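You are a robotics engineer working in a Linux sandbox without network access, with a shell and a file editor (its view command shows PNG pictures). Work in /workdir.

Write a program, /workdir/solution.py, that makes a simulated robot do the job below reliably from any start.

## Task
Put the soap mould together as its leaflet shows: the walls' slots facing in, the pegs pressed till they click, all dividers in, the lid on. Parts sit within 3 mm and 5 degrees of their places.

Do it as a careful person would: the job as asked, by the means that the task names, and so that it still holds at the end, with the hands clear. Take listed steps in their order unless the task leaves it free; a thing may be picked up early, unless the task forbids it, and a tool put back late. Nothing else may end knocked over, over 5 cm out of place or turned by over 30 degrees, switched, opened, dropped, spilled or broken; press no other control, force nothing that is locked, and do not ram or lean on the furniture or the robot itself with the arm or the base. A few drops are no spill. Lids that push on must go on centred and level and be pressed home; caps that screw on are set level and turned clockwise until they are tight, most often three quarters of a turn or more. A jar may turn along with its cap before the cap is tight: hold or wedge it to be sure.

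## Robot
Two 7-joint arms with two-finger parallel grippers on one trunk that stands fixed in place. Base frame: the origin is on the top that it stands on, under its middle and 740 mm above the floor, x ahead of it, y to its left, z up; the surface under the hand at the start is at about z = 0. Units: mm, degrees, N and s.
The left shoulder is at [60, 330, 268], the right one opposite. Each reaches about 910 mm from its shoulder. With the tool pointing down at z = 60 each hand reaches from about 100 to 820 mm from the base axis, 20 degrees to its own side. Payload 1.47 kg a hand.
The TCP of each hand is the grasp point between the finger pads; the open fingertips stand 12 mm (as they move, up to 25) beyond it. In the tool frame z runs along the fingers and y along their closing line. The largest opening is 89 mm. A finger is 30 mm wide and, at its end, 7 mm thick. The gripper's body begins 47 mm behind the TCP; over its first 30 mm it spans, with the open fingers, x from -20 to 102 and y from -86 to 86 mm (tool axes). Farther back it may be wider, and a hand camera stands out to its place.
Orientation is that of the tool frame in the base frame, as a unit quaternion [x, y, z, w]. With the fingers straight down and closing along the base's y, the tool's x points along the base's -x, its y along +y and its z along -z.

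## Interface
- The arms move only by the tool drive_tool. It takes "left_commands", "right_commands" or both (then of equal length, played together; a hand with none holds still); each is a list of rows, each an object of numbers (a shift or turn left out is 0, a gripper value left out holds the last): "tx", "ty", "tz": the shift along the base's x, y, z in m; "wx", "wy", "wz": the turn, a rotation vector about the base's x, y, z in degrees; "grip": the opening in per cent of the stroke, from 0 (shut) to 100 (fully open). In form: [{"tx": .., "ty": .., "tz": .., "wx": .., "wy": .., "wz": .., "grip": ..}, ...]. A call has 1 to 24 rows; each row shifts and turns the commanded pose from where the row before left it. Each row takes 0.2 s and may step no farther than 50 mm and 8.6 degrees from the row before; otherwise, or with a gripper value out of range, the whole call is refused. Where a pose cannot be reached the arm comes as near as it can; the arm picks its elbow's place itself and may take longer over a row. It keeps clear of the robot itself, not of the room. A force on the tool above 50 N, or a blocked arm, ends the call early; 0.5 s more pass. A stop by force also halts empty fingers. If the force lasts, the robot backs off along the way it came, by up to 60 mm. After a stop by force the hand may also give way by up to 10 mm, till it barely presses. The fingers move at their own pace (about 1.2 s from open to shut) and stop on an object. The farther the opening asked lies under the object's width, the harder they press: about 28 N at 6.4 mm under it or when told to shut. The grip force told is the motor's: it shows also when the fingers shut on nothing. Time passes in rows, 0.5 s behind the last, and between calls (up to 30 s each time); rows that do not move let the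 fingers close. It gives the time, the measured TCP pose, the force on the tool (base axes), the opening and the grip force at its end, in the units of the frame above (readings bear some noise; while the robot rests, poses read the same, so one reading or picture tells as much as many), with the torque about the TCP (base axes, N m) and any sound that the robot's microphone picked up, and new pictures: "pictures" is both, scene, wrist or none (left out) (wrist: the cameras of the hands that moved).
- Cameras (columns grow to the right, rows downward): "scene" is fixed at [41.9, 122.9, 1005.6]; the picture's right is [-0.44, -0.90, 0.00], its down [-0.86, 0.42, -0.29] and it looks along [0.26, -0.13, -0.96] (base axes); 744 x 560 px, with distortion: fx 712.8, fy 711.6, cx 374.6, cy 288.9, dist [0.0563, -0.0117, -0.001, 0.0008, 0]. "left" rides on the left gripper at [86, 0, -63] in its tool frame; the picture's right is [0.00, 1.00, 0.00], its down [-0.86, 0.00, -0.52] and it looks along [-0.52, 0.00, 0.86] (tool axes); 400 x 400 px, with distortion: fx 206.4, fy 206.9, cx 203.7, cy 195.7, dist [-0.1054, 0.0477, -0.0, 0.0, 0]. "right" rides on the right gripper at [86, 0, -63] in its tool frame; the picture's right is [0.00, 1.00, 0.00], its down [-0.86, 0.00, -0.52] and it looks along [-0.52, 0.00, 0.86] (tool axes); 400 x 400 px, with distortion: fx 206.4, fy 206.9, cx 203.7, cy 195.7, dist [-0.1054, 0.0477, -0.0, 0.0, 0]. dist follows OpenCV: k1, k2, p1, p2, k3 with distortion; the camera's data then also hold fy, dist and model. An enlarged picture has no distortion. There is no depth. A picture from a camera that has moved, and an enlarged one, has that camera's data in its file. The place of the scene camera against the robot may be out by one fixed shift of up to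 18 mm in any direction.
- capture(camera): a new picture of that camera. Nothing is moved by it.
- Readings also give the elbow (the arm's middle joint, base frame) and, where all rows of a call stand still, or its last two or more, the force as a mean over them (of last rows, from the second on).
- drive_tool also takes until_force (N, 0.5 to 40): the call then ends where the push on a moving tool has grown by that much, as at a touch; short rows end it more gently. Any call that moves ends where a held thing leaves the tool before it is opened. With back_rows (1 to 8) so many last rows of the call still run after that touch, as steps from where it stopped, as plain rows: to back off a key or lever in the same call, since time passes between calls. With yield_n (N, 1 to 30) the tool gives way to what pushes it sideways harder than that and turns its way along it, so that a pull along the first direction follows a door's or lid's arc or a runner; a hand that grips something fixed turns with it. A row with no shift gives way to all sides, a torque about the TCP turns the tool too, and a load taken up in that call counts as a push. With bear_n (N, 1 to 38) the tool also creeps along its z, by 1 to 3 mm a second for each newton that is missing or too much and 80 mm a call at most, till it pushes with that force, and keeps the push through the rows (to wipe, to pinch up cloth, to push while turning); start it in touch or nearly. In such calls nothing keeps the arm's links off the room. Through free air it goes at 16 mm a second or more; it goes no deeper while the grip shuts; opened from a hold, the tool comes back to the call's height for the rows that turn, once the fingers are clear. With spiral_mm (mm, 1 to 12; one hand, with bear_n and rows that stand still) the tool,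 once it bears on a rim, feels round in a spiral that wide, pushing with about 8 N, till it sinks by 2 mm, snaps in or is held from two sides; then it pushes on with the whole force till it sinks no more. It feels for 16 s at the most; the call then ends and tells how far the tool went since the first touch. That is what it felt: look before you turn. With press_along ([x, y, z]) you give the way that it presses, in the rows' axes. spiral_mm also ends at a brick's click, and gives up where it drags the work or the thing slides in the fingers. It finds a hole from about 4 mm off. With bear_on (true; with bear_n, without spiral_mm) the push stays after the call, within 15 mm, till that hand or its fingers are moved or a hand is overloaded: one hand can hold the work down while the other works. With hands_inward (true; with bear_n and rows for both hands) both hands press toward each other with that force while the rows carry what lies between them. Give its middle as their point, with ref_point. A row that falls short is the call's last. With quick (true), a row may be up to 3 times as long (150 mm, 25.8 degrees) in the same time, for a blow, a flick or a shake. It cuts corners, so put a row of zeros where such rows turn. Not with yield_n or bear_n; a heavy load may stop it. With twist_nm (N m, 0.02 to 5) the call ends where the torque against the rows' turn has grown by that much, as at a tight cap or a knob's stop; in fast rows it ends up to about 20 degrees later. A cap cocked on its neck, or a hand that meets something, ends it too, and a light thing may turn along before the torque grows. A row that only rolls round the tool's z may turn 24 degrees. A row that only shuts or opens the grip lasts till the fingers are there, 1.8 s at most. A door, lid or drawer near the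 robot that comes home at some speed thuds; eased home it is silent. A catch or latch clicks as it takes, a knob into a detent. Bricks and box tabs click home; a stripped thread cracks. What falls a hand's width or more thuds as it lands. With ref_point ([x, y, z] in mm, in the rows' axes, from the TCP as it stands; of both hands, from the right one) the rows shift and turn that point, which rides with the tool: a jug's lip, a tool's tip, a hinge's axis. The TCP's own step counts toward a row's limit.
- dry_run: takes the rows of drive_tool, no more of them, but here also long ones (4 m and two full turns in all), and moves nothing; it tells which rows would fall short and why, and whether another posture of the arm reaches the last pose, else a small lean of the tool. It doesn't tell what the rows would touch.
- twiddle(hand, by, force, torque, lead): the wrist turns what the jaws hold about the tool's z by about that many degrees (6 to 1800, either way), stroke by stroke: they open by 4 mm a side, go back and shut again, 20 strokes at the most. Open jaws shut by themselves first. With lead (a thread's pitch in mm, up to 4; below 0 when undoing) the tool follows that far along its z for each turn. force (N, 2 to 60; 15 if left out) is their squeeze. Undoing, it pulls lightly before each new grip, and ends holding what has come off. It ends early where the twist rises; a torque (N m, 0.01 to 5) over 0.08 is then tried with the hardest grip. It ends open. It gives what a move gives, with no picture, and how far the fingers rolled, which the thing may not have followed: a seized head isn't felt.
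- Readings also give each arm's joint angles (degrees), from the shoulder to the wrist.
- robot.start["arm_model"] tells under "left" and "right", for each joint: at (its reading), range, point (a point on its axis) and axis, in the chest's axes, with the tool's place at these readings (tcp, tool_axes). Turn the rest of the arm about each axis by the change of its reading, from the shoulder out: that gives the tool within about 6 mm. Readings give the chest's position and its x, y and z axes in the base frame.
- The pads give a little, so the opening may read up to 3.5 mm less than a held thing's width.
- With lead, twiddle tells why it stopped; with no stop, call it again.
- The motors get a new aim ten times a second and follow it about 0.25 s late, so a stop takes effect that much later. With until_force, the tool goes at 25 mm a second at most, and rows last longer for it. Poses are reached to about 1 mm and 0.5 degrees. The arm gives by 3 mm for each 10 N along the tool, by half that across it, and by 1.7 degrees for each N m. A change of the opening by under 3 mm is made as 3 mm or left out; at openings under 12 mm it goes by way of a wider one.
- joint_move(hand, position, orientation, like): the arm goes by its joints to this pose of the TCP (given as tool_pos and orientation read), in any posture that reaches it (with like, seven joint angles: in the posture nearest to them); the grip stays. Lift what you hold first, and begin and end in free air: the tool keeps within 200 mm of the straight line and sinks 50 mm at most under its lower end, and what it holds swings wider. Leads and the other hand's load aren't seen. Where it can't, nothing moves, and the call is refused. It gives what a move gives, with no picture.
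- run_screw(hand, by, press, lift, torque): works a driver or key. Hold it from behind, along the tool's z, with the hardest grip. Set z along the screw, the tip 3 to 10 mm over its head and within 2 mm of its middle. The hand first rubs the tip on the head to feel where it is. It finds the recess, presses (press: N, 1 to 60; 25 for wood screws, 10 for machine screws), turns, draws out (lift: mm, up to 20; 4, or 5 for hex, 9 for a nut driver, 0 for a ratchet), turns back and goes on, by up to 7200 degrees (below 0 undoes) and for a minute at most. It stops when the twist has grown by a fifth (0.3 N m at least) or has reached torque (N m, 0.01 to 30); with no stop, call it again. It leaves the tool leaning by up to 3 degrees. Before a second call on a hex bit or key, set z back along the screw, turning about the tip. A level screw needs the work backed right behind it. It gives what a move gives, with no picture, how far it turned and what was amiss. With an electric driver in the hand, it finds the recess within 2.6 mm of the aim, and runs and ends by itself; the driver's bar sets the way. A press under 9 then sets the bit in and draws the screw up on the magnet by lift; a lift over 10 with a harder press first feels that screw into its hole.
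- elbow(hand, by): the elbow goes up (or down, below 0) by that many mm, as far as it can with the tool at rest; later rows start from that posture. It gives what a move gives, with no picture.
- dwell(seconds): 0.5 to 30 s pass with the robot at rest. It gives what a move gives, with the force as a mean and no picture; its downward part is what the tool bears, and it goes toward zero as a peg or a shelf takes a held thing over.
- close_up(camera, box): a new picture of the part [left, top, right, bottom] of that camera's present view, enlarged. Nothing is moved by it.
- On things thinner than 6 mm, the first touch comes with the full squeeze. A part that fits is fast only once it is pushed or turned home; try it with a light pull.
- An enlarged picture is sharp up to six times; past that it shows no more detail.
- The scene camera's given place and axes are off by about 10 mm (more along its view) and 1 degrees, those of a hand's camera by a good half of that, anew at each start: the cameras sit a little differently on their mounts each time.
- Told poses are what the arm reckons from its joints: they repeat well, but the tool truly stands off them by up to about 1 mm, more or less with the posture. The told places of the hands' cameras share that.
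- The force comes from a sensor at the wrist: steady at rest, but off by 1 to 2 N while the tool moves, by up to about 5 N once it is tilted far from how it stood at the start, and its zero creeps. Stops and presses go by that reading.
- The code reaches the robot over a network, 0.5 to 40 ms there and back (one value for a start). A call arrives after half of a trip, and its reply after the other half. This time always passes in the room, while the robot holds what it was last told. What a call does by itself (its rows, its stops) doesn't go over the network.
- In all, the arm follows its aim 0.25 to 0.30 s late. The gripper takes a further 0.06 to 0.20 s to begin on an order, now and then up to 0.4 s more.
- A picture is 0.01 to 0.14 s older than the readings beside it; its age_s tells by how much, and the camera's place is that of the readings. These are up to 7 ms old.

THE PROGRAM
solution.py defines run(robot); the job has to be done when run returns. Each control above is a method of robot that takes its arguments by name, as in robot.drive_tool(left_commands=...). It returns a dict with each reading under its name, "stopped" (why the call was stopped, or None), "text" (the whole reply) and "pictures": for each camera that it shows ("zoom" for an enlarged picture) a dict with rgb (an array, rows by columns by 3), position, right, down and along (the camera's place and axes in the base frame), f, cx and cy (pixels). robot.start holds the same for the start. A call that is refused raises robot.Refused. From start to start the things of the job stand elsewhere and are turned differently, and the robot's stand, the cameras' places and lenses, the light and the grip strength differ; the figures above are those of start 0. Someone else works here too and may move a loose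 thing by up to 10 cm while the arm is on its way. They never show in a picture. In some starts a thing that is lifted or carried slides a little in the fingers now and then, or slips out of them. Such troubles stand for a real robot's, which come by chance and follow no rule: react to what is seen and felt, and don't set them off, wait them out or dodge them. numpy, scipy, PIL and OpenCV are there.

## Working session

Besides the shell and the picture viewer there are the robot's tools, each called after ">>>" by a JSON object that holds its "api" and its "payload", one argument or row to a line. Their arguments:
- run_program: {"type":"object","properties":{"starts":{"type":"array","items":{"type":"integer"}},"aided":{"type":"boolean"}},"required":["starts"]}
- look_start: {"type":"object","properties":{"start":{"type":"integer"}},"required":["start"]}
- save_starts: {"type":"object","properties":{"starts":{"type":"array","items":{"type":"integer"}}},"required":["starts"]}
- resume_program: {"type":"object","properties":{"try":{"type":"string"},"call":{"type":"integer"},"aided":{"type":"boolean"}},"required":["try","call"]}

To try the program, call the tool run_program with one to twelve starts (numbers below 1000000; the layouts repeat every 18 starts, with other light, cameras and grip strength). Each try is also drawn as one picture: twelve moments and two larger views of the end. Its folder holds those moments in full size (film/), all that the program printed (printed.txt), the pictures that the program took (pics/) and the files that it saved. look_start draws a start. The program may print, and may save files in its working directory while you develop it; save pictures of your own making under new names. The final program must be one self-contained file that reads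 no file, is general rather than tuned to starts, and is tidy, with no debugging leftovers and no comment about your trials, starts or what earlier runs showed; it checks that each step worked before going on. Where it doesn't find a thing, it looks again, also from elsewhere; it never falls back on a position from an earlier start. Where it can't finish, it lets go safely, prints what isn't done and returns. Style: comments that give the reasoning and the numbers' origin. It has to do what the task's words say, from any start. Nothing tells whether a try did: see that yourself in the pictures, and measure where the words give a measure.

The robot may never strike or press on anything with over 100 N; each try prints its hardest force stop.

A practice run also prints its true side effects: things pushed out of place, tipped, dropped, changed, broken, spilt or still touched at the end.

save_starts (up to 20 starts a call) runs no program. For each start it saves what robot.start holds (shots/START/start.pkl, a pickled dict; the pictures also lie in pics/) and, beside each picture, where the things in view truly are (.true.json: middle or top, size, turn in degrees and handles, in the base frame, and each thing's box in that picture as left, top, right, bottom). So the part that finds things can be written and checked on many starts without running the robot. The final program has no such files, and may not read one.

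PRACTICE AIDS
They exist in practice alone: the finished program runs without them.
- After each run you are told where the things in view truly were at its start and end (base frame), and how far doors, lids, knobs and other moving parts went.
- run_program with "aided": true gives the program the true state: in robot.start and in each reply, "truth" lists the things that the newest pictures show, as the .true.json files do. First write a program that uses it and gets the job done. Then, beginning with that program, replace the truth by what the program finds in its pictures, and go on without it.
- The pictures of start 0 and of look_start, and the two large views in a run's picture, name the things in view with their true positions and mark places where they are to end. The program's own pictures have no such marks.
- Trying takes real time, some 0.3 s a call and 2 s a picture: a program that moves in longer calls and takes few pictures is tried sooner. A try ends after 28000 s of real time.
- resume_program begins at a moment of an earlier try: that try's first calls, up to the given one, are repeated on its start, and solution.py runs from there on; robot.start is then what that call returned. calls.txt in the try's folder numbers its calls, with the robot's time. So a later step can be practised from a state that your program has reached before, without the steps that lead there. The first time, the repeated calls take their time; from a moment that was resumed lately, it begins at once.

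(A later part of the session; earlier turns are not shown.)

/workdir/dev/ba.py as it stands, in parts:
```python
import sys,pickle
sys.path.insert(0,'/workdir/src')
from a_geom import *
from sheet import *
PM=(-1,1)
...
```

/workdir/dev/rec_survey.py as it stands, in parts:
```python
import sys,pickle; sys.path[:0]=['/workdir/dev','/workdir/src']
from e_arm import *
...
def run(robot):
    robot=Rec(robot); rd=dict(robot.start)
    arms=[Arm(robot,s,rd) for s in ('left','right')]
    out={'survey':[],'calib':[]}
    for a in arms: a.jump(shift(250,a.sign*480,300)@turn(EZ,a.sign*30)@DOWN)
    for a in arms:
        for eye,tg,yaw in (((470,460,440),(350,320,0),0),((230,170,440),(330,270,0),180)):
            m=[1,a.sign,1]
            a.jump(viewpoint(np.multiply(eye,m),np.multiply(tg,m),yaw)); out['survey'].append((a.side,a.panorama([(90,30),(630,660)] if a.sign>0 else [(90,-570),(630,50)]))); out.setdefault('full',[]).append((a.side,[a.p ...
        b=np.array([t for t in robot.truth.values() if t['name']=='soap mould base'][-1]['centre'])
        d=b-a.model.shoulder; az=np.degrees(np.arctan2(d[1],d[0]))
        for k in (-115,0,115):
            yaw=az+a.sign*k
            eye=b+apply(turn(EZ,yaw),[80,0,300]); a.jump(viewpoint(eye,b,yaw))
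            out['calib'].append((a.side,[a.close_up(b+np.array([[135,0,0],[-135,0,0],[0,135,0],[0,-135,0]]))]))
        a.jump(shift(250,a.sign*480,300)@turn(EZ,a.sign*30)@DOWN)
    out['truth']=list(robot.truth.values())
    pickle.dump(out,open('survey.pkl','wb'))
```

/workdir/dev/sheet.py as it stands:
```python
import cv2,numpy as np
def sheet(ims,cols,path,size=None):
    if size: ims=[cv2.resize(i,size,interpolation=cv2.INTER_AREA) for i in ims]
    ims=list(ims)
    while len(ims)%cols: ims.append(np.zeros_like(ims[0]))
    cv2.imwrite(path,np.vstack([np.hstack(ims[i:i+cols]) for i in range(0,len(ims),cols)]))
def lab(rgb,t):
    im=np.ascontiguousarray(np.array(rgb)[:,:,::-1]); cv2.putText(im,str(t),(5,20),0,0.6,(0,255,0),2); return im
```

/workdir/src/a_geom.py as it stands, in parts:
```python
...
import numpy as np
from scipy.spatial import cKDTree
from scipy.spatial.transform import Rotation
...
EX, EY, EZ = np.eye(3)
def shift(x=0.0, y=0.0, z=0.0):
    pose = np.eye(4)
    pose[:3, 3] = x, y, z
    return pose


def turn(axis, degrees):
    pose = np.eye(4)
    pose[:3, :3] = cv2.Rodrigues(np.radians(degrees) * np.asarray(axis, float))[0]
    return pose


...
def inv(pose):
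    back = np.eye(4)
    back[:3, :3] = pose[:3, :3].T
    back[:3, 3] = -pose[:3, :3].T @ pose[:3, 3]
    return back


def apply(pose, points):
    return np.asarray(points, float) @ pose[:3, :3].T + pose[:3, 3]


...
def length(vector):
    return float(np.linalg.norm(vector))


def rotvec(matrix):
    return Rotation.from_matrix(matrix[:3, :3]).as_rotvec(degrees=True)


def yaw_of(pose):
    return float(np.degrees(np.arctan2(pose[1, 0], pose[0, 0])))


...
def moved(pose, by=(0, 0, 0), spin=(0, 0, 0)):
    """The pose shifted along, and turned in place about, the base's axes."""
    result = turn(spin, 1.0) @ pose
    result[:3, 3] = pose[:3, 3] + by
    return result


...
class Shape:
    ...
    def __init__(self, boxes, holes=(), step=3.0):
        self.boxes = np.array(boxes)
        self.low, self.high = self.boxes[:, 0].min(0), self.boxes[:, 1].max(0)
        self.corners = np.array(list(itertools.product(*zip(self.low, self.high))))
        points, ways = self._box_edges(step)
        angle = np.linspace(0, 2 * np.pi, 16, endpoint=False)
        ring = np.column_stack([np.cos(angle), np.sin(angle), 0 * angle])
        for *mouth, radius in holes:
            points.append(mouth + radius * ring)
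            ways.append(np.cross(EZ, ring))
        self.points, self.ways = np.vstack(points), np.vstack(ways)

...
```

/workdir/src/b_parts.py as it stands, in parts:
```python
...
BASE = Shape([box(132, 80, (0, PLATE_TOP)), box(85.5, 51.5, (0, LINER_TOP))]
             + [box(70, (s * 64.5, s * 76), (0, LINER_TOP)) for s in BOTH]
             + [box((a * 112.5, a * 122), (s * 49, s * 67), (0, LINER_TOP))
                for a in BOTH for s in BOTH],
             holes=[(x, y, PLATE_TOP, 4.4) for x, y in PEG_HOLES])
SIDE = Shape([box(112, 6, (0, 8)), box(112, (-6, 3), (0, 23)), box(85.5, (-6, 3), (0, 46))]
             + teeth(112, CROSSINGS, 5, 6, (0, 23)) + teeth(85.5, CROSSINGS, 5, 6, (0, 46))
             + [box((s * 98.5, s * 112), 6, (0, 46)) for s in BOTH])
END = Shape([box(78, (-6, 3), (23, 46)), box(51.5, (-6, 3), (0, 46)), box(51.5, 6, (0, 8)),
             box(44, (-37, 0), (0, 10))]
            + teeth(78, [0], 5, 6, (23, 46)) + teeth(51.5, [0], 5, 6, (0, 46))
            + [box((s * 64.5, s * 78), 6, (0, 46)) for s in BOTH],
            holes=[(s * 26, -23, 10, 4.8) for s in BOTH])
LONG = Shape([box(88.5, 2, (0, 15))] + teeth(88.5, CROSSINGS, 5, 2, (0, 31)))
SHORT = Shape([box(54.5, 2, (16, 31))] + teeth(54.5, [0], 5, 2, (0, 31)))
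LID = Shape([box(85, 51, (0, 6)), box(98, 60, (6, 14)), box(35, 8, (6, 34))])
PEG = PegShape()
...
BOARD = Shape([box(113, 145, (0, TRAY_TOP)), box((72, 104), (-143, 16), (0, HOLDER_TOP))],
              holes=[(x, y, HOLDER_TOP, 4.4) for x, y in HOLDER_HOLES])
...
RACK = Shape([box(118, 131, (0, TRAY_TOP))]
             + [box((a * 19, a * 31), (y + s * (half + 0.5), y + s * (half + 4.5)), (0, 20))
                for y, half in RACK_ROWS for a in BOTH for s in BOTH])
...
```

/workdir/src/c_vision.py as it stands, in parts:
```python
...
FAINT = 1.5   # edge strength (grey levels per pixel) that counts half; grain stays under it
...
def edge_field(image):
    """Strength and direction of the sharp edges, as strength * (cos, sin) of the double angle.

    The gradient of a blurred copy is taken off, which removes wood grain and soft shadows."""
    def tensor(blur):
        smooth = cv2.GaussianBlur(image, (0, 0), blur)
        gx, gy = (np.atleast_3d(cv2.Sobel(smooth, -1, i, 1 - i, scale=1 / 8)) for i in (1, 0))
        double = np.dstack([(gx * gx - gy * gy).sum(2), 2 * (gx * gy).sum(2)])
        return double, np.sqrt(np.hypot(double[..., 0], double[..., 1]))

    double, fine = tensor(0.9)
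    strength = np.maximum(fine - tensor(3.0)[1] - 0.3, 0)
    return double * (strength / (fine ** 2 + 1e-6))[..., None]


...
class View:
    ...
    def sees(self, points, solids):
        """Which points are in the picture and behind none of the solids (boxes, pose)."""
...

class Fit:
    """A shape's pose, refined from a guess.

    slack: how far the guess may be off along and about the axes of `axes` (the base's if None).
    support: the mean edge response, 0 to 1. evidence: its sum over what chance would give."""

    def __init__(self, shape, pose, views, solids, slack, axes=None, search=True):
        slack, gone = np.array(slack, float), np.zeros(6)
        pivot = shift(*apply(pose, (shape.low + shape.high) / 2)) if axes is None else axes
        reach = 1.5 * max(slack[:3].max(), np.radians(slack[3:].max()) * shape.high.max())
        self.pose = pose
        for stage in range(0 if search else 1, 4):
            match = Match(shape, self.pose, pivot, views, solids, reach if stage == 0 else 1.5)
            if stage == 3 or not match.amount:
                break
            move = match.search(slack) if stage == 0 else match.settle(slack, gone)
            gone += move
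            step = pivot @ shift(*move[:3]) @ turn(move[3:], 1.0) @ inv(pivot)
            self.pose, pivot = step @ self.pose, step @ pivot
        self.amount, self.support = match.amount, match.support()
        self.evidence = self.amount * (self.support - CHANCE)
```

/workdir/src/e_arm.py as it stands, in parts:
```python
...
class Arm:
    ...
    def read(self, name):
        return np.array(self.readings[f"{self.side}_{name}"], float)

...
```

>>> {"api": "run_program", "payload": {
  "starts": [36,38,40,41,44,46,47,48,50,51,52,53],
  "aided": true
}}

```text
start 36: the program ran to its end; ended at 38 s after 60 calls; force stops 0; side effects: none; picture: runs/007_start36/film.png
truly, at the start (base frame, mm): soap mould base middle [334.0, 4.0, 12.0], turned 161.0 degrees; pale side wall middle [207.0, 277.0, 12.0], turned -77.0 degrees; pale side wall middle [313.0, 300.0, 32.0], turned -93.0 degrees; long divider middle [361.0, 297.0, 25.0], turned -93.0 degrees; short divider middle [402.0, 295.0, 25.0], turned -93.0 degrees; short divider middle [444.0, 293.0, 25.0], turned -93.0 degrees; short divider middle [486.0, 291.0, 25.0], turned -93.0 degrees; dark end wall middle [258.0, -250.0, 32.0], turned -90.0 degrees; dark end wall middle [330.0, -250.0, 32.0], turned -90.0 degrees; mould lid middle [457.0, -280.0, 26.0], turned -90.0 degrees; red locking peg middle [193.0, -392.0, 8.0], turned -52.0 degrees; red locking peg middle [291.0, -368.0, 38.0], turned -90.0 degrees; red locking peg middle [332.0, -368.0, 38.0], turned -90.0 degrees; red locking peg middle [293.0, -405.0, 8.0], turned -102.0 degrees; soap mould leaflet middle [635.0, 45.0, 133.0], turned -89.0 degrees; mould parts board middle [375.0, -280.0, 18.0], turned -90.0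 degrees
truly, at the end (base frame, mm): soap mould base middle [334.0, 4.0, 12.0], turned 161.0 degrees; pale side wall middle [207.0, 277.0, 12.0], turned -77.0 degrees; pale side wall middle [313.0, 300.0, 32.0], turned -93.0 degrees; long divider middle [361.0, 297.0, 25.0], turned -93.0 degrees; short divider middle [402.0, 295.0, 25.0], turned -93.0 degrees; short divider middle [444.0, 293.0, 25.0], turned -93.0 degrees; short divider middle [486.0, 291.0, 25.0], turned -93.0 degrees; dark end wall middle [258.0, -250.0, 32.0], turned -90.0 degrees; dark end wall middle [330.0, -250.0, 32.0], turned -90.0 degrees; mould lid middle [457.0, -280.0, 26.0], turned -90.0 degrees; red locking peg middle [193.0, -392.0, 8.0], turned -52.0 degrees; red locking peg middle [291.0, -368.0, 38.0], turned -90.0 degrees; red locking peg middle [332.0, -368.0, 38.0], turned -90.0 degrees; red locking peg middle [293.0, -405.0, 8.0], turned -102.0 degrees; mould parts board middle [375.0, -280.0, 18.0], turned -90.0 degrees; divider rack middle [373.0, 297.0, 10.0], turned -93.0 degrees

start 38: the program ran to its end; ended at 40 s after 60 calls; force stops 0; side effects: none; picture: runs/007_start38/film.png
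truly, at the start (base frame, mm): soap mould base middle [277.0, 56.0, 12.0], turned 157.0 degrees; pale side wall middle [217.0, 338.0, 32.0], turned -86.0 degrees; pale side wall middle [282.0, 399.0, 32.0], turned 96.0 degrees; long divider middle [315.0, 344.0, 25.0], turned -86.0 degrees; short divider middle [357.0, 347.0, 25.0], turned -86.0 degrees; short divider middle [399.0, 350.0, 25.0], turned -86.0 degrees; short divider middle [441.0, 353.0, 25.0], turned -86.0 degrees; dark end wall middle [208.0, -200.0, 32.0], turned -90.0 degrees; dark end wall middle [280.0, -200.0, 32.0], turned -90.0 degrees; mould lid middle [407.0, -230.0, 26.0], turned -90.0 degrees; red locking peg middle [200.0, -318.0, 38.0], turned -90.0 degrees; red locking peg middle [274.0, -373.0, 8.0], turned -126.0 degrees; red locking peg middle [282.0, -318.0, 38.0], turned -90.0 degrees; red locking peg middle [323.0, -318.0, 38.0], turned -90.0 degrees; divider rack middle [327.0, 345.0, 10.0], turned -86.0 degrees; soap mould leaflet middle [583.0, 57.0, 133.0], turned -90.0 degrees
truly, at the end (base frame, mm): soap mould base middle [277.0, 56.0, 12.0], turned 157.0 degrees; pale side wall middle [217.0, 338.0, 32.0], turned -86.0 degrees; pale side wall middle [282.0, 399.0, 32.0], turned 96.0 degrees; long divider middle [315.0, 344.0, 25.0], turned -86.0 degrees; short divider middle [357.0, 347.0, 25.0], turned -86.0 degrees; short divider middle [399.0, 350.0, 25.0], turned -86.0 degrees; short divider middle [441.0, 353.0, 25.0], turned -86.0 degrees; dark end wall middle [208.0, -200.0, 32.0], turned -90.0 degrees; dark end wall middle [280.0, -200.0, 32.0], turned -90.0 degrees; mould lid middle [407.0, -230.0, 26.0], turned -90.0 degrees; red locking peg middle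 [200.0, -318.0, 38.0], turned -90.0 degrees; red locking peg middle [274.0, -373.0, 8.0], turned -126.0 degrees; red locking peg middle [282.0, -318.0, 38.0], turned -90.0 degrees; red locking peg middle [323.0, -318.0, 38.0], turned -90.0 degrees; divider rack middle [327.0, 345.0, 10.0], turned -86.0 degrees; mould parts board middle [325.0, -230.0, 18.0], turned -90.0 degrees

start 40: the program ran to its end; ended at 37 s after 60 calls; force stops 0; side effects: none; picture: runs/007_start40/film.png
truly, at the start (base frame, mm): soap mould base middle [319.0, 13.0, 12.0], turned 2.0 degrees; pale side wall middle [246.0, 260.0, 32.0], turned -85.0 degrees; pale side wall middle [296.0, 264.0, 32.0], turned -85.0 degrees; long divider middle [344.0, 268.0, 25.0], turned -85.0 degrees; short divider middle [386.0, 271.0, 25.0], turned -85.0 degrees; short divider middle [428.0, 274.0, 25.0], turned -85.0 degrees; short divider middle [469.0, 278.0, 25.0], turned -85.0 degrees; dark end wall middle [288.0, -291.0, 32.0], turned 172.0 degrees; dark end wall middle [337.0, -167.0, 29.0], turned 65.0 degrees; mould lid middle [513.0, -388.0, 25.0], turned 38.0 degrees; red locking peg middle [210.0, -446.0, 8.0], turned -107.0 degrees; red locking peg middle [269.0, -409.0, 38.0], turned -91.0 degrees; red locking peg middle [306.0, -459.0, 8.0], turned -96.0 degrees; red locking peg middle [267.0, -347.0, 17.0], turned -8.0 degrees; mould parts board middle [355.0, -322.0, 18.0], turned -91.0 degrees; soap mould leaflet middle [627.0, -25.0, 133.0], turned -92.0 degrees
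truly, at the end (base frame, mm): soap mould base middle [319.0, 13.0, 12.0], turned 2.0 degrees; pale side wall middle [246.0, 260.0, 32.0], turned -85.0 degrees; pale side wall middle [296.0, 264.0, 32.0], turned -85.0 degrees; long divider middle [344.0, 268.0, 25.0], turned -85.0 degrees; short divider middle [386.0, 271.0, 25.0], turned -85.0 degrees; short divider middle [428.0, 274.0, 25.0], turned -85.0 degrees; short divider middle [469.0, 278.0, 25.0], turned -85.0 degrees; dark end wall middle [288.0, -291.0, 32.0], turned 172.0 degrees; dark end wall middle [337.0, -167.0, 29.0], turned 65.0 degrees; mould lid middle [513.0, -388.0, 25.0], turned 38.0 degrees; red locking peg middle [210.0, -446.0, 8.0], turned -107.0 degrees; red locking peg middle [269.0, -409.0, 38.0], turned -91.0 degrees; red locking peg middle [306.0, -459.0, 8.0], turned -96.0 degrees; red locking peg middle [267.0, -347.0, 17.0], turned -8.0 degrees; mould parts board middle [355.0, -322.0, 18.0], turned -91.0 degrees; divider rack middle [356.0, 269.0, 10.0], turned -85.0 degrees

start 41: the program ran to its end; ended at 37 s after 60 calls; force stops 0; side effects: none; picture: runs/007_start41/film.png
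truly, at the start (base frame, mm): soap mould base middle [316.0, -6.0, 12.0], turned 25.0 degrees; pale side wall middle [250.0, 271.0, 32.0], turned -72.0 degrees; pale side wall middle [309.0, 324.0, 32.0], turned -72.0 degrees; long divider middle [343.0, 301.0, 25.0], turned -72.0 degrees; short divider middle [383.0, 314.0, 25.0], turned -72.0 degrees; short divider middle [423.0, 327.0, 25.0], turned -72.0 degrees; short divider middle [463.0, 340.0, 25.0], turned -72.0 degrees; dark end wall middle [258.0, -250.0, 32.0], turned -90.0 degrees; dark end wall middle [329.0, -236.0, 32.0], turned -90.0 degrees; mould lid middle [513.0, -387.0, 26.0], turned -119.0 degrees; red locking peg middle [174.0, -396.0, 8.0], turned -153.0 degrees; red locking peg middle [294.0, -410.0, 8.0], turned -103.0 degrees; red locking peg middle [318.0, -342.0, 17.0], turned -146.0 degrees; red locking peg middle [341.0, -425.0, 8.0], turned -121.0 degrees; mould parts board middle [375.0, -280.0, 18.0], turned -90.0 degrees; divider rack middle [355.0, 305.0, 10.0], turned -72.0 degrees
truly, at the end (base frame, mm): soap mould base middle [316.0, -6.0, 12.0], turned 25.0 degrees; pale side wall middle [250.0, 271.0, 32.0], turned -72.0 degrees; pale side wall middle [309.0, 324.0, 32.0], turned -72.0 degrees; long divider middle [343.0, 301.0, 25.0], turned -72.0 degrees; short divider middle [383.0, 314.0, 25.0], turned -72.0 degrees; short divider middle [423.0, 327.0, 25.0], turned -72.0 degrees; short divider middle [463.0, 340.0, 25.0], turned -72.0 degrees; dark end wall middle [258.0, -250.0, 32.0], turned -90.0 degrees; dark end wall middle [329.0, -236.0, 32.0], turned -90.0 degrees; mould lid middle [513.0, -387.0, 26.0], turned -119.0 degrees; red locking peg middle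 [174.0, -396.0, 8.0], turned -153.0 degrees; red locking peg middle [294.0, -410.0, 8.0], turned -103.0 degrees; red locking peg middle [318.0, -342.0, 17.0], turned -146.0 degrees; red locking peg middle [341.0, -425.0, 8.0], turned -121.0 degrees; divider rack middle [355.0, 305.0, 10.0], turned -72.0 degrees; mould parts board middle [375.0, -280.0, 18.0], turned -90.0 degrees

start 44: the program ran to its end; ended at 40 s after 60 calls; force stops 0; side effects: none; picture: runs/007_start44/film.png
truly, at the start (base frame, mm): soap mould base middle [289.0, 153.0, 12.0], turned 155.0 degrees; pale side wall middle [263.0, 437.0, 32.0], turned -93.0 degrees; pale side wall middle [316.0, 505.0, 32.0], turned -93.0 degrees; long divider middle [360.0, 432.0, 25.0], turned -93.0 degrees; short divider middle [402.0, 430.0, 25.0], turned -93.0 degrees; short divider middle [444.0, 428.0, 25.0], turned -93.0 degrees; short divider middle [486.0, 426.0, 25.0], turned -93.0 degrees; dark end wall middle [258.0, -100.0, 32.0], turned -90.0 degrees; dark end wall middle [330.0, -100.0, 32.0], turned -90.0 degrees; mould lid middle [457.0, -130.0, 26.0], turned -90.0 degrees; red locking peg middle [164.0, -247.0, 8.0], turned -46.0 degrees; red locking peg middle [261.0, -272.0, 8.0], turned -103.0 degrees; red locking peg middle [332.0, -218.0, 38.0], turned -90.0 degrees; red locking peg middle [376.0, -254.0, 8.0], turned 10.0 degrees; divider rack middle [372.0, 432.0, 10.0], turned -93.0 degrees; mould parts board middle [375.0, -130.0, 18.0], turned -90.0 degrees
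truly, at the end (base frame, mm): soap mould base middle [289.0, 153.0, 12.0], turned 155.0 degrees; pale side wall middle [263.0, 437.0, 32.0], turned -93.0 degrees; pale side wall middle [316.0, 505.0, 32.0], turned -93.0 degrees; long divider middle [360.0, 432.0, 25.0], turned -93.0 degrees; short divider middle [402.0, 430.0, 25.0], turned -93.0 degrees; short divider middle [444.0, 428.0, 25.0], turned -93.0 degrees; short divider middle [486.0, 426.0, 25.0], turned -93.0 degrees; dark end wall middle [258.0, -100.0, 32.0], turned -90.0 degrees; dark end wall middle [330.0, -100.0, 32.0], turned -90.0 degrees; mould lid middle [457.0, -130.0, 26.0], turned -90.0 degrees; red locking peg middle [164.0, -247.0, 8.0], turned -46.0 degrees; red locking peg middle [261.0, -272.0, 8.0], turned -103.0 degrees; red locking peg middle [332.0, -218.0, 38.0], turned -90.0 degrees; red locking peg middle [376.0, -254.0, 8.0], turned 10.0 degrees; divider rack middle [372.0, 432.0, 10.0], turned -93.0 degrees

start 46: the program ran to its end; ended at 40 s after 60 calls; force stops 0; side effects: none; picture: runs/007_start46/film.png
truly, at the start (base frame, mm): soap mould base middle [289.0, 149.0, 12.0], turned 151.0 degrees; pale side wall middle [239.0, 476.0, 32.0], turned -97.0 degrees; pale side wall middle [289.0, 470.0, 32.0], turned -97.0 degrees; long divider middle [337.0, 464.0, 25.0], turned -97.0 degrees; short divider middle [378.0, 458.0, 25.0], turned -97.0 degrees; short divider middle [420.0, 453.0, 25.0], turned -97.0 degrees; short divider middle [462.0, 448.0, 25.0], turned -97.0 degrees; dark end wall middle [259.0, -100.0, 32.0], turned -90.0 degrees; dark end wall middle [331.0, -100.0, 32.0], turned -90.0 degrees; mould lid middle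 [487.0, -224.0, 26.0], turned 121.0 degrees; red locking peg middle [199.0, -203.0, 8.0], turned -8.0 degrees; red locking peg middle [220.0, -301.0, 8.0], turned -114.0 degrees; red locking peg middle [309.0, -258.0, 8.0], turned -92.0 degrees; red locking peg middle [358.0, -253.0, 11.0], turned -52.0 degrees; soap mould leaflet middle [630.0, 150.0, 133.0], turned -90.0 degrees; divider rack middle [348.0, 462.0, 10.0], turned -97.0 degrees
truly, at the end (base frame, mm): soap mould base middle [289.0, 149.0, 12.0], turned 151.0 degrees; pale side wall middle [239.0, 476.0, 32.0], turned -97.0 degrees; pale side wall middle [289.0, 470.0, 32.0], turned -97.0 degrees; long divider middle [337.0, 464.0, 25.0], turned -97.0 degrees; short divider middle [378.0, 458.0, 25.0], turned -97.0 degrees; short divider middle [420.0, 453.0, 25.0], turned -97.0 degrees; short divider middle [462.0, 448.0, 25.0], turned -97.0 degrees; dark end wall middle [259.0, -100.0, 32.0], turned -90.0 degrees; dark end wall middle [331.0, -100.0, 32.0], turned -90.0 degrees; mould lid middle [487.0, -224.0, 26.0], turned 121.0 degrees; red locking peg middle [199.0, -203.0, 8.0], turned -8.0 degrees; red locking peg middle [220.0, -301.0, 8.0], turned -114.0 degrees; red locking peg middle [309.0, -258.0, 8.0], turned -92.0 degrees; red locking peg middle [358.0, -253.0, 11.0], turned -52.0 degrees; divider rack middle [348.0, 462.0, 10.0], turned -97.0 degrees

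start 47: the program ran to its end; ended at 39 s after 60 calls; force stops 0; side effects: none; picture: runs/007_start47/film.png
truly, at the start (base frame, mm): soap mould base middle [324.0, -16.0, 12.0], turned -92.0 degrees; pale side wall middle [232.0, 360.0, 32.0], turned -106.0 degrees; pale side wall middle [292.0, 319.0, 32.0], turned -106.0 degrees; long divider middle [326.0, 333.0, 25.0], turned -106.0 degrees; short divider middle [367.0, 322.0, 25.0], turned -106.0 degrees; short divider middle [407.0, 310.0, 25.0], turned -106.0 degrees; short divider middle [447.0, 299.0, 25.0], turned -106.0 degrees; dark end wall middle [258.0, -250.0, 32.0], turned -90.0 degrees; dark end wall middle [330.0, -250.0, 32.0], turned -90.0 degrees; mould lid middle [457.0, -280.0, 26.0], turned -90.0 degrees; red locking peg middle [250.0, -368.0, 38.0], turned -90.0 degrees; red locking peg middle [291.0, -368.0, 38.0], turned -90.0 degrees; red locking peg middle [236.0, -404.0, 8.0], turned -129.0 degrees; red locking peg middle [278.0, -445.0, 8.0], turned 75.0 degrees; mould parts board middle [375.0, -280.0, 18.0], turned -90.0 degrees; divider rack middle [338.0, 330.0, 10.0], turned -106.0 degrees
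truly, at the end (base frame, mm): soap mould base middle [324.0, -16.0, 12.0], turned -92.0 degrees; pale side wall middle [232.0, 360.0, 32.0], turned -106.0 degrees; pale side wall middle [292.0, 319.0, 32.0], turned -106.0 degrees; long divider middle [326.0, 333.0, 25.0], turned -106.0 degrees; short divider middle [367.0, 322.0, 25.0], turned -106.0 degrees; short divider middle [407.0, 310.0, 25.0], turned -106.0 degrees; short divider middle [447.0, 299.0, 25.0], turned -106.0 degrees; dark end wall middle [258.0, -250.0, 32.0], turned -90.0 degrees; dark end wall middle [330.0, -250.0, 32.0], turned -90.0 degrees; mould lid middle [457.0, -280.0, 26.0], turned -90.0 degrees; red locking peg middle [250.0, -368.0, 38.0], turned -90.0 degrees; red locking peg middle [291.0, -368.0, 38.0], turned -90.0 degrees; red locking peg middle [236.0, -404.0, 8.0], turned -129.0 degrees; red locking peg middle [278.0, -445.0, 8.0], turned 75.0 degrees; divider rack middle [338.0, 330.0, 10.0], turned -106.0 degrees; mould parts board middle [375.0, -280.0, 18.0], turned -90.0 degrees

start 48: the program ran to its end; ended at 39 s after 60 calls; force stops 0; side effects: none; picture: runs/007_start48/film.png
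truly, at the start (base frame, mm): soap mould base middle [290.0, 28.0, 12.0], turned -178.0 degrees; pale side wall middle [237.0, 252.0, 32.0], turned -80.0 degrees; pale side wall middle [287.0, 260.0, 32.0], turned -80.0 degrees; long divider middle [334.0, 268.0, 25.0], turned -80.0 degrees; short divider middle [375.0, 275.0, 25.0], turned -80.0 degrees; short divider middle [417.0, 282.0, 25.0], turned -80.0 degrees; short divider middle [458.0, 289.0, 25.0], turned -80.0 degrees; dark end wall middle [258.0, -250.0, 32.0], turned -90.0 degrees; dark end wall middle [330.0, -250.0, 32.0], turned -90.0 degrees; mould lid middle [457.0, -280.0, 26.0], turned -90.0 degrees; red locking peg middle [224.0, -332.0, 12.0], turned 151.0 degrees; red locking peg middle [323.0, -401.0, 11.0], turned -111.0 degrees; red locking peg middle [429.0, -406.0, 11.0], turned -54.0 degrees; red locking peg middle [293.0, -459.0, 8.0], turned -65.0 degrees; mould parts board middle [375.0, -280.0, 18.0], turned -90.0 degrees; divider rack middle [346.0, 270.0, 10.0], turned -80.0 degrees
truly, at the end (base frame, mm): soap mould base middle [290.0, 28.0, 12.0], turned -178.0 degrees; pale side wall middle [237.0, 252.0, 32.0], turned -80.0 degrees; pale side wall middle [287.0, 260.0, 32.0], turned -80.0 degrees; long divider middle [334.0, 268.0, 25.0], turned -80.0 degrees; short divider middle [375.0, 275.0, 25.0], turned -80.0 degrees; short divider middle [417.0, 282.0, 25.0], turned -80.0 degrees; short divider middle [458.0, 289.0, 25.0], turned -80.0 degrees; dark end wall middle [258.0, -250.0, 32.0], turned -90.0 degrees; dark end wall middle [330.0, -250.0, 32.0], turned -90.0 degrees; mould lid middle [457.0, -280.0, 26.0], turned -90.0 degrees; red locking peg middle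 [224.0, -332.0, 12.0], turned 151.0 degrees; red locking peg middle [323.0, -401.0, 11.0], turned -111.0 degrees; red locking peg middle [429.0, -406.0, 11.0], turned -54.0 degrees; red locking peg middle [293.0, -459.0, 8.0], turned -65.0 degrees; mould parts board middle [375.0, -280.0, 18.0], turned -90.0 degrees; divider rack middle [346.0, 270.0, 10.0], turned -80.0 degrees

start 50: the program ran to its end; ended at 40 s after 60 calls; force stops 0; side effects: none; picture: runs/007_start50/film.png
truly, at the start (base frame, mm): soap mould base middle [271.0, 41.0, 12.0], turned 2.0 degrees; pale side wall middle [159.0, 311.0, 6.0], turned -89.0 degrees; pale side wall middle [257.0, 320.0, 32.0], turned -89.0 degrees; long divider middle [305.0, 321.0, 25.0], turned -89.0 degrees; short divider middle [347.0, 321.0, 25.0], turned -89.0 degrees; short divider middle [389.0, 322.0, 25.0], turned -89.0 degrees; short divider middle [431.0, 323.0, 25.0], turned -89.0 degrees; dark end wall middle [208.0, -200.0, 32.0], turned -90.0 degrees; dark end wall middle [280.0, -200.0, 32.0], turned -90.0 degrees; mould lid middle [464.0, -312.0, 26.0], turned 179.0 degrees; red locking peg middle [200.0, -318.0, 38.0], turned -90.0 degrees; red locking peg middle [458.0, -207.0, 17.0], turned -92.0 degrees; red locking peg middle [236.0, -386.0, 8.0], turned 74.0 degrees; red locking peg middle [194.0, -356.0, 8.0], turned -76.0 degrees; mould parts board middle [325.0, -230.0, 18.0], turned -90.0 degrees; soap mould leaflet middle [580.0, 50.0, 133.0], turned -90.0 degrees
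truly, at the end (base frame, mm): soap mould base middle [271.0, 41.0, 12.0], turned 2.0 degrees; pale side wall middle [159.0, 311.0, 6.0], turned -89.0 degrees; pale side wall middle [257.0, 320.0, 32.0], turned -89.0 degrees; long divider middle [305.0, 321.0, 25.0], turned -89.0 degrees; short divider middle [347.0, 321.0, 25.0], turned -89.0 degrees; short divider middle [389.0, 322.0, 25.0], turned -89.0 degrees; short divider middle [431.0, 323.0, 25.0], turned -89.0 degrees; dark end wall middle [208.0, -200.0, 32.0], turned -90.0 degrees; dark end wall middle [280.0, -200.0, 32.0], turned -90.0 degrees; mould lid middle [464.0, -312.0, 26.0], turned 179.0 degrees; red locking peg middle [200.0, -318.0, 38.0], turned -90.0 degrees; red locking peg middle [458.0, -207.0, 17.0], turned -92.0 degrees; red locking peg middle [236.0, -386.0, 8.0], turned 74.0 degrees; red locking peg middle [194.0, -356.0, 8.0], turned -76.0 degrees; divider rack middle [317.0, 321.0, 10.0], turned -89.0 degrees; mould parts board middle [325.0, -230.0, 18.0], turned -90.0 degrees

start 51: the program ran to its end; ended at 39 s after 60 calls; force stops 0; side effects: none; picture: runs/007_start51/film.png
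truly, at the start (base frame, mm): soap mould base middle [369.0, -36.0, 12.0], turned 11.0 degrees; pale side wall middle [231.0, 256.0, 32.0], turned -73.0 degrees; pale side wall middle [279.0, 270.0, 32.0], turned -73.0 degrees; long divider middle [325.0, 285.0, 25.0], turned -73.0 degrees; short divider middle [365.0, 297.0, 25.0], turned -73.0 degrees; short divider middle [405.0, 310.0, 25.0], turned -73.0 degrees; short divider middle [445.0, 322.0, 25.0], turned -73.0 degrees; dark end wall middle [258.0, -250.0, 32.0], turned -90.0 degrees; dark end wall middle [330.0, -250.0, 32.0], turned -90.0 degrees; mould lid middle [457.0, -280.0, 26.0], turned -90.0 degrees; red locking peg middle [195.0, -399.0, 8.0], turned -170.0 degrees; red locking peg middle [414.0, -401.0, 12.0], turned -55.0 degrees; red locking peg middle [332.0, -368.0, 38.0], turned -90.0 degrees; red locking peg middle [373.0, -368.0, 38.0], turned -90.0 degrees; soap mould leaflet middle [630.0, 0.0, 133.0], turned -90.0 degrees; divider rack middle [336.0, 288.0, 10.0], turned -73.0 degrees
truly, at the end (base frame, mm): soap mould base middle [369.0, -36.0, 12.0], turned 11.0 degrees; pale side wall middle [231.0, 256.0, 32.0], turned -73.0 degrees; pale side wall middle [279.0, 270.0, 32.0], turned -73.0 degrees; long divider middle [325.0, 285.0, 25.0], turned -73.0 degrees; short divider middle [365.0, 297.0, 25.0], turned -73.0 degrees; short divider middle [405.0, 310.0, 25.0], turned -73.0 degrees; short divider middle [445.0, 322.0, 25.0], turned -73.0 degrees; dark end wall middle [258.0, -250.0, 32.0], turned -90.0 degrees; dark end wall middle [330.0, -250.0, 32.0], turned -90.0 degrees; mould lid middle [457.0, -280.0, 26.0], turned -90.0 degrees; red locking peg middle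 [195.0, -399.0, 8.0], turned -170.0 degrees; red locking peg middle [414.0, -401.0, 12.0], turned -55.0 degrees; red locking peg middle [332.0, -368.0, 38.0], turned -90.0 degrees; red locking peg middle [373.0, -368.0, 38.0], turned -90.0 degrees; divider rack middle [336.0, 288.0, 10.0], turned -73.0 degrees; mould parts board middle [375.0, -280.0, 18.0], turned -90.0 degrees

start 52: the program ran to its end; ended at 40 s after 60 calls; force stops 0; side effects: none; picture: runs/007_start52/film.png
truly, at the start (base frame, mm): soap mould base middle [302.0, 55.0, 12.0], turned -156.0 degrees; pale side wall middle [227.0, 465.0, 32.0], turned -110.0 degrees; pale side wall middle [293.0, 208.0, 23.0], turned 177.0 degrees; long divider middle [350.0, 374.0, 25.0], turned -77.0 degrees; short divider middle [390.0, 383.0, 25.0], turned -77.0 degrees; short divider middle [431.0, 393.0, 25.0], turned -77.0 degrees; short divider middle [472.0, 403.0, 25.0], turned -77.0 degrees; dark end wall middle [258.0, -200.0, 32.0], turned -90.0 degrees; dark end wall middle [401.0, -170.0, 32.0], turned 13.0 degrees; mould lid middle [480.0, -354.0, 25.0], turned 82.0 degrees; red locking peg middle [215.0, -341.0, 8.0], turned -55.0 degrees; red locking peg middle [291.0, -318.0, 38.0], turned -90.0 degrees; red locking peg middle [262.0, -360.0, 8.0], turned -122.0 degrees; red locking peg middle [312.0, -252.0, 17.0], turned -66.0 degrees; mould parts board middle [375.0, -230.0, 18.0], turned -90.0 degrees; divider rack middle [361.0, 376.0, 10.0], turned -77.0 degrees
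truly, at the end (base frame, mm): soap mould base middle [302.0, 55.0, 12.0], turned -156.0 degrees; pale side wall middle [227.0, 465.0, 32.0], turned -110.0 degrees; pale side wall middle [293.0, 208.0, 23.0], turned 177.0 degrees; long divider middle [350.0, 374.0, 25.0], turned -77.0 degrees; short divider middle [390.0, 383.0, 25.0], turned -77.0 degrees; short divider middle [431.0, 393.0, 25.0], turned -77.0 degrees; short divider middle [472.0, 403.0, 25.0], turned -77.0 degrees; dark end wall middle [258.0, -200.0, 32.0], turned -90.0 degrees; dark end wall middle [401.0, -170.0, 32.0], turned 13.0 degrees; mould lid middle [480.0, -354.0, 25.0], turned 82.0 degrees; red locking peg middle [215.0, -341.0, 8.0], turned -55.0 degrees; red locking peg middle [291.0, -318.0, 38.0], turned -90.0 degrees; red locking peg middle [262.0, -360.0, 8.0], turned -122.0 degrees; red locking peg middle [312.0, -252.0, 17.0], turned -66.0 degrees; divider rack middle [361.0, 376.0, 10.0], turned -77.0 degrees; mould parts board middle [375.0, -230.0, 18.0], turned -90.0 degrees

start 53: the program ran to its end; ended at 39 s after 60 calls; force stops 0; side effects: none; picture: runs/007_start53/film.png
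truly, at the start (base frame, mm): soap mould base middle [301.0, 59.0, 12.0], turned -95.0 degrees; pale side wall middle [175.0, 396.0, 23.0], turned -86.0 degrees; pale side wall middle [260.0, 335.0, 32.0], turned -90.0 degrees; long divider middle [308.0, 335.0, 25.0], turned -90.0 degrees; short divider middle [350.0, 335.0, 25.0], turned -90.0 degrees; short divider middle [392.0, 335.0, 25.0], turned -90.0 degrees; short divider middle [434.0, 335.0, 25.0], turned -90.0 degrees; dark end wall middle [209.0, -200.0, 32.0], turned -90.0 degrees; dark end wall middle [347.0, -140.0, 32.0], turned 14.0 degrees; mould lid middle [463.0, -312.0, 26.0], turned 20.0 degrees; red locking peg middle [200.0, -318.0, 38.0], turned -90.0 degrees; red locking peg middle [256.0, -269.0, 17.0], turned -80.0 degrees; red locking peg middle [252.0, -352.0, 11.0], turned -109.0 degrees; red locking peg middle [173.0, -384.0, 8.0], turned 61.0 degrees; soap mould leaflet middle [580.0, 50.0, 133.0], turned -90.0 degrees; mould parts board middle [325.0, -230.0, 18.0], turned -90.0 degrees
truly, at the end (base frame, mm): soap mould base middle [301.0, 59.0, 12.0], turned -95.0 degrees; pale side wall middle [175.0, 396.0, 23.0], turned -86.0 degrees; pale side wall middle [260.0, 335.0, 32.0], turned -90.0 degrees; long divider middle [308.0, 335.0, 25.0], turned -90.0 degrees; short divider middle [350.0, 335.0, 25.0], turned -90.0 degrees; short divider middle [392.0, 335.0, 25.0], turned -90.0 degrees; short divider middle [434.0, 335.0, 25.0], turned -90.0 degrees; dark end wall middle [209.0, -200.0, 32.0], turned -90.0 degrees; dark end wall middle [347.0, -140.0, 32.0], turned 14.0 degrees; mould lid middle [463.0, -312.0, 26.0], turned 20.0 degrees; red locking peg middle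 [200.0, -318.0, 38.0], turned -90.0 degrees; red locking peg middle [256.0, -269.0, 17.0], turned -80.0 degrees; red locking peg middle [252.0, -352.0, 11.0], turned -109.0 degrees; red locking peg middle [173.0, -384.0, 8.0], turned 61.0 degrees; divider rack middle [320.0, 335.0, 10.0], turned -90.0 degrees; mould parts board middle [325.0, -230.0, 18.0], turned -90.0 degrees
```

```bash
cd /workdir
python3 - <<'E'
s=open('src/c_vision.py').read()
s=s.replace('''    strength = np.maximum(fine - tensor(3.0)[1] - 0.3, 0)
''','''    strength = np.maximum(fine - tensor(3.0)[1], 0)
    usual = cv2.medianBlur(np.minimum(strength * 50, 150).astype(np.uint8), 41) / np.float32(50)
    strength = np.maximum(strength - 1.5 * usual - 0.1, 0)
''').replace("The gradient of a blurred copy is taken off, which removes wood grain and soft shadows.","The gradient of a blurred copy and the strength that is usual nearby are taken off, which\n    removes soft shadows, wood grain and the camera's own grain.")
s=s.replace("pivot = shift(*apply(pose, (shape.low + shape.high) / 2)) if axes is None else axes","pivot = level_axes(shape, pose) if axes is None else axes").replace("(the base's if None)","(or level_axes)")
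s=s.replace('''class Fit:''','''def level_axes(shape, pose):
    """A level frame in the shape's middle, with x along its longest side as seen from above."""
    sides = pose[:2, :3] * (shape.high - shape.low)
    x, y = sides[:, np.linalg.norm(sides, axis=0).argmax()]
    return shift(*apply(pose, shape.middle)) @ turn(EZ, np.degrees(np.arctan2(y, x)))


class Fit:''')
s=s.replace("reach = 1.5 * max(slack[:3].max(), np.radians(slack[3:].max()) * shape.high.max())","reach = 2.0 * slack[:3].max()")
open('src/c_vision.py','w').write(s)
s=open('src/a_geom.py').read()
s=s.replace("        self.corners =","        self.middle = (self.low + self.high) / 2\n        self.corners =")
open('src/a_geom.py','w').write(s)
E
cat > src/c2_search.py <<'E'
from c_vision import *


class EdgeVolume:
    """For searching a whole area: the pictures' edges, cast back onto level planes.

    A real edge falls on the same cells from every camera place only in the plane of its own
    height, so a cell keeps the sum of the two camera places that speak most for it."""

    CELL, LAYER, BINS, RIM = 2.0, 4.0, 12, 110  # mm, mm, directions, cells around the area

    def __init__(self, views, area, red):
        self.corner = np.array(area[0], float)
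        self.cells = np.ceil((np.array(area[1]) - self.corner) / self.CELL).astype(int)
        self.layers, self.stations = {}, {}
        for view in views:
            field = view.field(red) @ [1, 1j]
            rows, columns = np.nonzero(np.abs(field) > 0.5 * FAINT)
            field = field[rows, columns]
            flat = (np.column_stack([columns, rows]) - view.centre) / view.focal
            angle = np.angle(field) / 2
            rays = np.column_stack([flat, np.ones(len(flat))])
            normals = np.cross(rays, np.column_stack([-np.sin(angle), np.cos(angle), 0 * angle]))
            rays, normals = rays @ view.pose[:3, :3].T, normals @ view.pose[:3, :3].T
            heading = np.arctan2(normals[:, 0], -normals[:, 1])
            response = (100 * np.abs(field) / (np.abs(field) + FAINT)).astype(np.uint8)
            down = rays[:, 2] < -0.2
            eye = view.pose[:3, 3]
            station = next((k for k in self.stations if length(eye - k) < 30), tuple(eye))
            self.stations.setdefault(station, []).append(
                (eye, rays[down, :2] / rays[down, 2:], self.bin(heading[down], 0), response[down]))

    def bin(self, heading, rounding):
        return np.floor(heading / np.pi * self.BINS + rounding).astype(int) % self.BINS

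    def layer(self, number):
        if number not in self.layers:
            size = self.cells + 2 * self.RIM
            first, second = np.zeros((2, self.BINS, *size), np.uint8)
            for edges in self.stations.values():
                grid = np.zeros_like(first)
                for eye, run, bins, response in edges:
                    spots = eye[:2] + run * (number * self.LAYER - eye[2]) - self.corner
                    spots = np.rint(spots / self.CELL).astype(int) + self.RIM
                    on = ((spots >= 0) & (spots < size)).all(1)
                    np.maximum.at(grid, (bins[on], *spots[on].T), response[on])
                grid = np.maximum(grid, np.roll(grid, 1, 0))
                wide = np.array([cv2.dilate(plane, np.ones((3, 3))) for plane in grid])
                grid = np.maximum(grid, wide - wide // 4)
                first, second = np.maximum(first, grid), np.maximum(second, np.minimum(first, grid))
            self.layers[number] = first + second
        return self.layers[number]

    def guesses(self, shape, rest, count):
        """The best places and turns for a shape that lies as `rest` says, as (score, pose)."""
        eyes = [apply(inv(rest), turn(EZ, a)[:3, :3] @ (300, 0, 1000)) for a in (45, 135, 225, 315)]
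        points, ways = (np.vstack(part) for part in zip(*map(shape.edges, eyes)))
        points, ways = apply(rest, points), ways @ rest[:3, :3].T
        usable = (np.abs(ways[:, 2]) < 0.5) & (np.hypot(*points.T[:2]) < (self.RIM - 1) * self.CELL)
        chosen = np.random.default_rng(0).permutation(np.flatnonzero(usable))[:140]
        points, ways = points[chosen], ways[chosen]
        layers = [self.layer(int(round(z / self.LAYER))) for z in points[:, 2]]
        best, best_yaw = np.zeros(self.cells, np.uint16), np.zeros(self.cells, np.float32)
        step = np.degrees(1.7 * self.CELL / np.hypot(*points.T[:2]).max())
        for yaw in np.arange(0, 360, step):
            spin = turn(EZ, yaw)
            spots = np.rint(apply(spin, points)[:, :2] / self.CELL).astype(int) + self.RIM
            bins = self.bin(np.arctan2(ways[:, 1], ways[:, 0]) + np.radians(yaw), 0.5)
            total = np.zeros(self.cells, np.uint16)
            for layer, k, (i, j) in zip(layers, bins, spots.tolist()):
                total += layer[k, i:i + self.cells[0], j:j + self.cells[1]]
            best_yaw[total > best] = yaw
            best = np.maximum(best, total)
        found = []
        for _ in range(count):
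            i, j = np.unravel_index(best.argmax(), best.shape)
            place = shift(*(self.corner + self.CELL * np.array([i, j])))
            found.append((best[i, j] / (200 * len(points)), place @ turn(EZ, best_yaw[i, j]) @ rest))
            best[max(i - 5, 0):i + 6, max(j - 5, 0):j + 6] = 0
        return found


def resting(shape, attitude, floor):
    """The shape so turned, with its middle over the origin and its lowest point at `floor`."""
    pose = attitude @ shift(*-shape.middle)
    return shift(z=floor - apply(pose, shape.points)[:, 2].min()) @ pose


def calibrate(sightings, base):
    """A hand camera's mount error and the base's pose, from the base's pose as it seemed in
    pictures taken with the wrist turned different ways. Also gives the misfit in pixels."""
    seen = []
    for view, seemed in sightings:
        points = BASE.points[view.sees(apply(seemed, BASE.points), [])][::8]
        seen.append((view, points, view.pixels(apply(inv(view.pose) @ seemed, points))))

    def unpack(v):
        return shift(*v[:3]) @ turn(v[3:6], 1.0), moved(base, (v[6], v[7], 0), (0, 0, v[8]))

    def misfit(v):
        mount, pose = unpack(v)
        errors = [view.pixels(apply(inv(view.told @ mount) @ pose, points)) - pixels
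                  for view, points, pixels in seen]
        return np.r_[np.vstack(errors).ravel(), v[:3] / 5.0, v[3:6] / 0.6]  # the told tolerances

    result = least_squares(misfit, np.zeros(9))
    return (*unpack(result.x), float(np.sqrt(np.mean(result.fun ** 2))))
E
sed -i 's/^from scipy.spatial import cKDTree/from scipy.optimize import least_squares/' src/a_geom.py; sed -i 's/^from sheet import \*/from sheet import *\nfrom scipy.spatial import cKDTree/' dev/ba.py
cat > dev/common.py <<'E'
import os; os.environ['OPENBLAS_NUM_THREADS']='1'
import sys,pickle,glob,time; sys.path[:0]=['/workdir/src','/workdir/dev']
from c2_search import *
from sheet import *
np.set_printoptions(precision=2,suppress=True,linewidth=170)
SH={'soap mould base':BASE,'pale side wall':SIDE,'dark end wall':END,'long divider':LONG,'short divider':SHORT,'mould lid':LID,'red locking peg':PEG,'mould parts board':BOARD,'divider rack':RACK}
def tpose(t):
    s=SH[t['name']]; return shift(*t['centre'])@turn(EZ,t['yaw'])@turn(EX,90 if t['tilt']>80 else 0)@shift(*-s.middle)
def draw(v,objs,sc=2,txt=''):
    im=cv2.resize(lab(v.rgb,txt),None,fx=sc,fy=sc,interpolation=cv2.INTER_CUBIC)
    for k,(s,T) in enumerate(objs):
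        p,w=s.edges(apply(inv(T),v.pose[:3,3])); P=apply(T,p)
        P=P[v.sees(P,[(a.boxes,b) for j,(a,b) in enumerate(objs) if j!=k])]
        for u in v.pixels(apply(inv(v.pose),P)): cv2.circle(im,tuple(int(round(x*16)) for x in (u+.5)*sc-.5),14,(255,0,0),-1,cv2.LINE_AA,4)
    return im
E
cat > dev/evalcal.py <<'E'
from common import *
for f in sorted(glob.glob('/workdir/runs/007*/survey.pkl')):
    D=pickle.load(open(f,'rb')); t0=time.time()
    tb=[t for t in D['truth'] if t['name']=='soap mould base'][0]
    views=D['survey'][1][1]
    g=EdgeVolume(views,[(150,-150),(520,270)],False).guesses(BASE,np.eye(4),6)
    fits=[Fit(BASE,p,views,[],(4,4,5,1,1,1.5)) for s,p in g]
    b=max(fits,key=lambda f:f.evidence); base=shift(*b.pose[:2,3])@turn(EZ,yaw_of(b.pose))
    print(f[18:25],np.array([s for s,p in g][:3]),np.array([f.support for f in fits][:4]),base[:2,3]-tb['centre'][:2],round(time.time()-t0,1))
    for side in ('left','right'):
        for rnd,sl in enumerate(((9,9,5,1,1,2),(2,2,2,.5,.5,.5))):
            S=[(v[0],Fit(BASE,base,v,[],sl)) for s,v in D['calib'] if s==side]
            m,base,e=calibrate([(v,f.pose) for v,f in S],base); S[0][0].mount[:]=m
        print('   ',side[0],np.array([f.support for v,f in S]),m[:3,3],rotvec(m),base[:2,3],round(yaw_of(base),2),'rms',round(e,2))
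    for k in ('survey','calib','full'):
        for s,vs in D[k]:
            for v in vs: v.fields={}
    pickle.dump(D,open(f.replace('survey.pkl','cal.pkl'),'wb'))
E
cd dev; time python3 evalcal.py
```

```text
start36 [0.41 0.28 0.28] [0. 0. 0. 0.] [-2. -4.] 0.5
    l [0. 0. 0.] [0. 0. 0.] [0. 0. 0.] [332.   0.] -19.88 rms 0.0
    r [0. 0. 0.] [0. 0. 0.] [0. 0. 0.] [332.   0.] -19.88 rms 0.0
start38 [0.41 0.31 0.29] [0. 0. 0. 0.] [-1.  6.] 0.5
    l [0. 0. 0.] [0. 0. 0.] [0. 0. 0.] [276.  62.] 156.68 rms 0.0
    r [0. 0. 0.] [0. 0. 0.] [0. 0. 0.] [276.  62.] 156.68 rms 0.0
start40 [0.33 0.26 0.25] [0. 0. 0. 0.] [-3. -7.] 0.4
    l [0. 0. 0.] [0. 0. 0.] [0. 0. 0.] [316.   6.] -177.84 rms 0.0
    r [0. 0. 0.] [0. 0. 0.] [0. 0. 0.] [316.   6.] -177.84 rms 0.0
start41 [0.34 0.26 0.26] [0. 0. 0. 0.] [-6. -2.] 0.5
    l [0. 0. 0.] [0. 0. 0.] [0. 0. 0.] [310.  -8.] 25.48 rms 0.0
    r [0. 0. 0.] [0. 0. 0.] [0. 0. 0.] [310.  -8.] 25.48 rms 0.0
start44 [0.36 0.29 0.28] [0. 0. 0. 0.] [5. 1.] 0.5
    l [0. 0. 0.] [0. 0. 0.] [0. 0. 0.] [294. 154.] -24.98 rms 0.0
    r [0. 0. 0.] [0. 0. 0.] [0. 0. 0.] [294. 154.] -24.98 rms 0.0
start46 [0.43 0.32 0.32] [0. 0. 0. 0.] [ 3. -3.] 0.5
    l [0. 0. 0.] [0. 0. 0.] [0. 0. 0.] [292. 146.] 150.31 rms 0.0
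    r [0. 0. 0.] [0. 0. 0.] [0. 0. 0.] [292. 146.] 150.31 rms 0.0
start47 [0.31 0.23 0.23] [0. 0. 0. 0.] [0. 2.] 0.4
    l [0. 0. 0.] [0. 0. 0.] [0. 0. 0.] [324. -14.] -92.49 rms 0.0
    r [0. 0. 0.] [0. 0. 0.] [0. 0. 0.] [324. -14.] -92.49 rms 0.0
start48 [0.39 0.29 0.29] [0. 0. 0. 0.] [6. 6.] 0.5
    l [0. 0. 0.] [0. 0. 0.] [0. 0. 0.] [296.  34.] 2.55 rms 0.0
    r [0. 0. 0.] [0. 0. 0.] [0. 0. 0.] [296.  34.] 2.55 rms 0.0
start50 [0.39 0.28 0.28] [0. 0. 0. 0.] [ 5. -5.] 0.4
    l [0. 0. 0.] [0. 0. 0.] [0. 0. 0.] [276.  36.] 1.27 rms 0.0
    r [0. 0. 0.] [0. 0. 0.] [0. 0. 0.] [276.  36.] 1.27 rms 0.0
start51 [0.27 0.25 0.24] [0. 0. 0. 0.] [ 3. -2.] 0.4
    l [0. 0. 0.] [0. 0. 0.] [0. 0. 0.] [372. -38.] 11.46 rms 0.0
    r [0. 0. 0.] [0. 0. 0.] [0. 0. 0.] [372. -38.] 11.46 rms 0.0
start52 [0.38 0.27 0.26] [0. 0. 0. 0.] [-12.  -3.] 0.4
    l [0. 0. 0.] [0. 0. 0.] [0. 0. 0.] [290.  52.] -156.18 rms 0.0
    r [0. 0. 0.] [0. 0. 0.] [0. 0. 0.] [290.  52.] -156.18 rms 0.0
start53 [0.41 0.31 0.3 ] [0. 0. 0. 0.] [ 7. -1.] 0.5
    l [0. 0. 0.] [0. 0. 0.] [0. 0. 0.] [308.  58.] 85.35 rms 0.0
    r [0. 0. 0.] [0. 0. 0.] [0. 0. 0.] [308.  58.] 85.35 rms 0.0
real	0m6.410s
user	0m6.119s
sys	0m0.264s
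```

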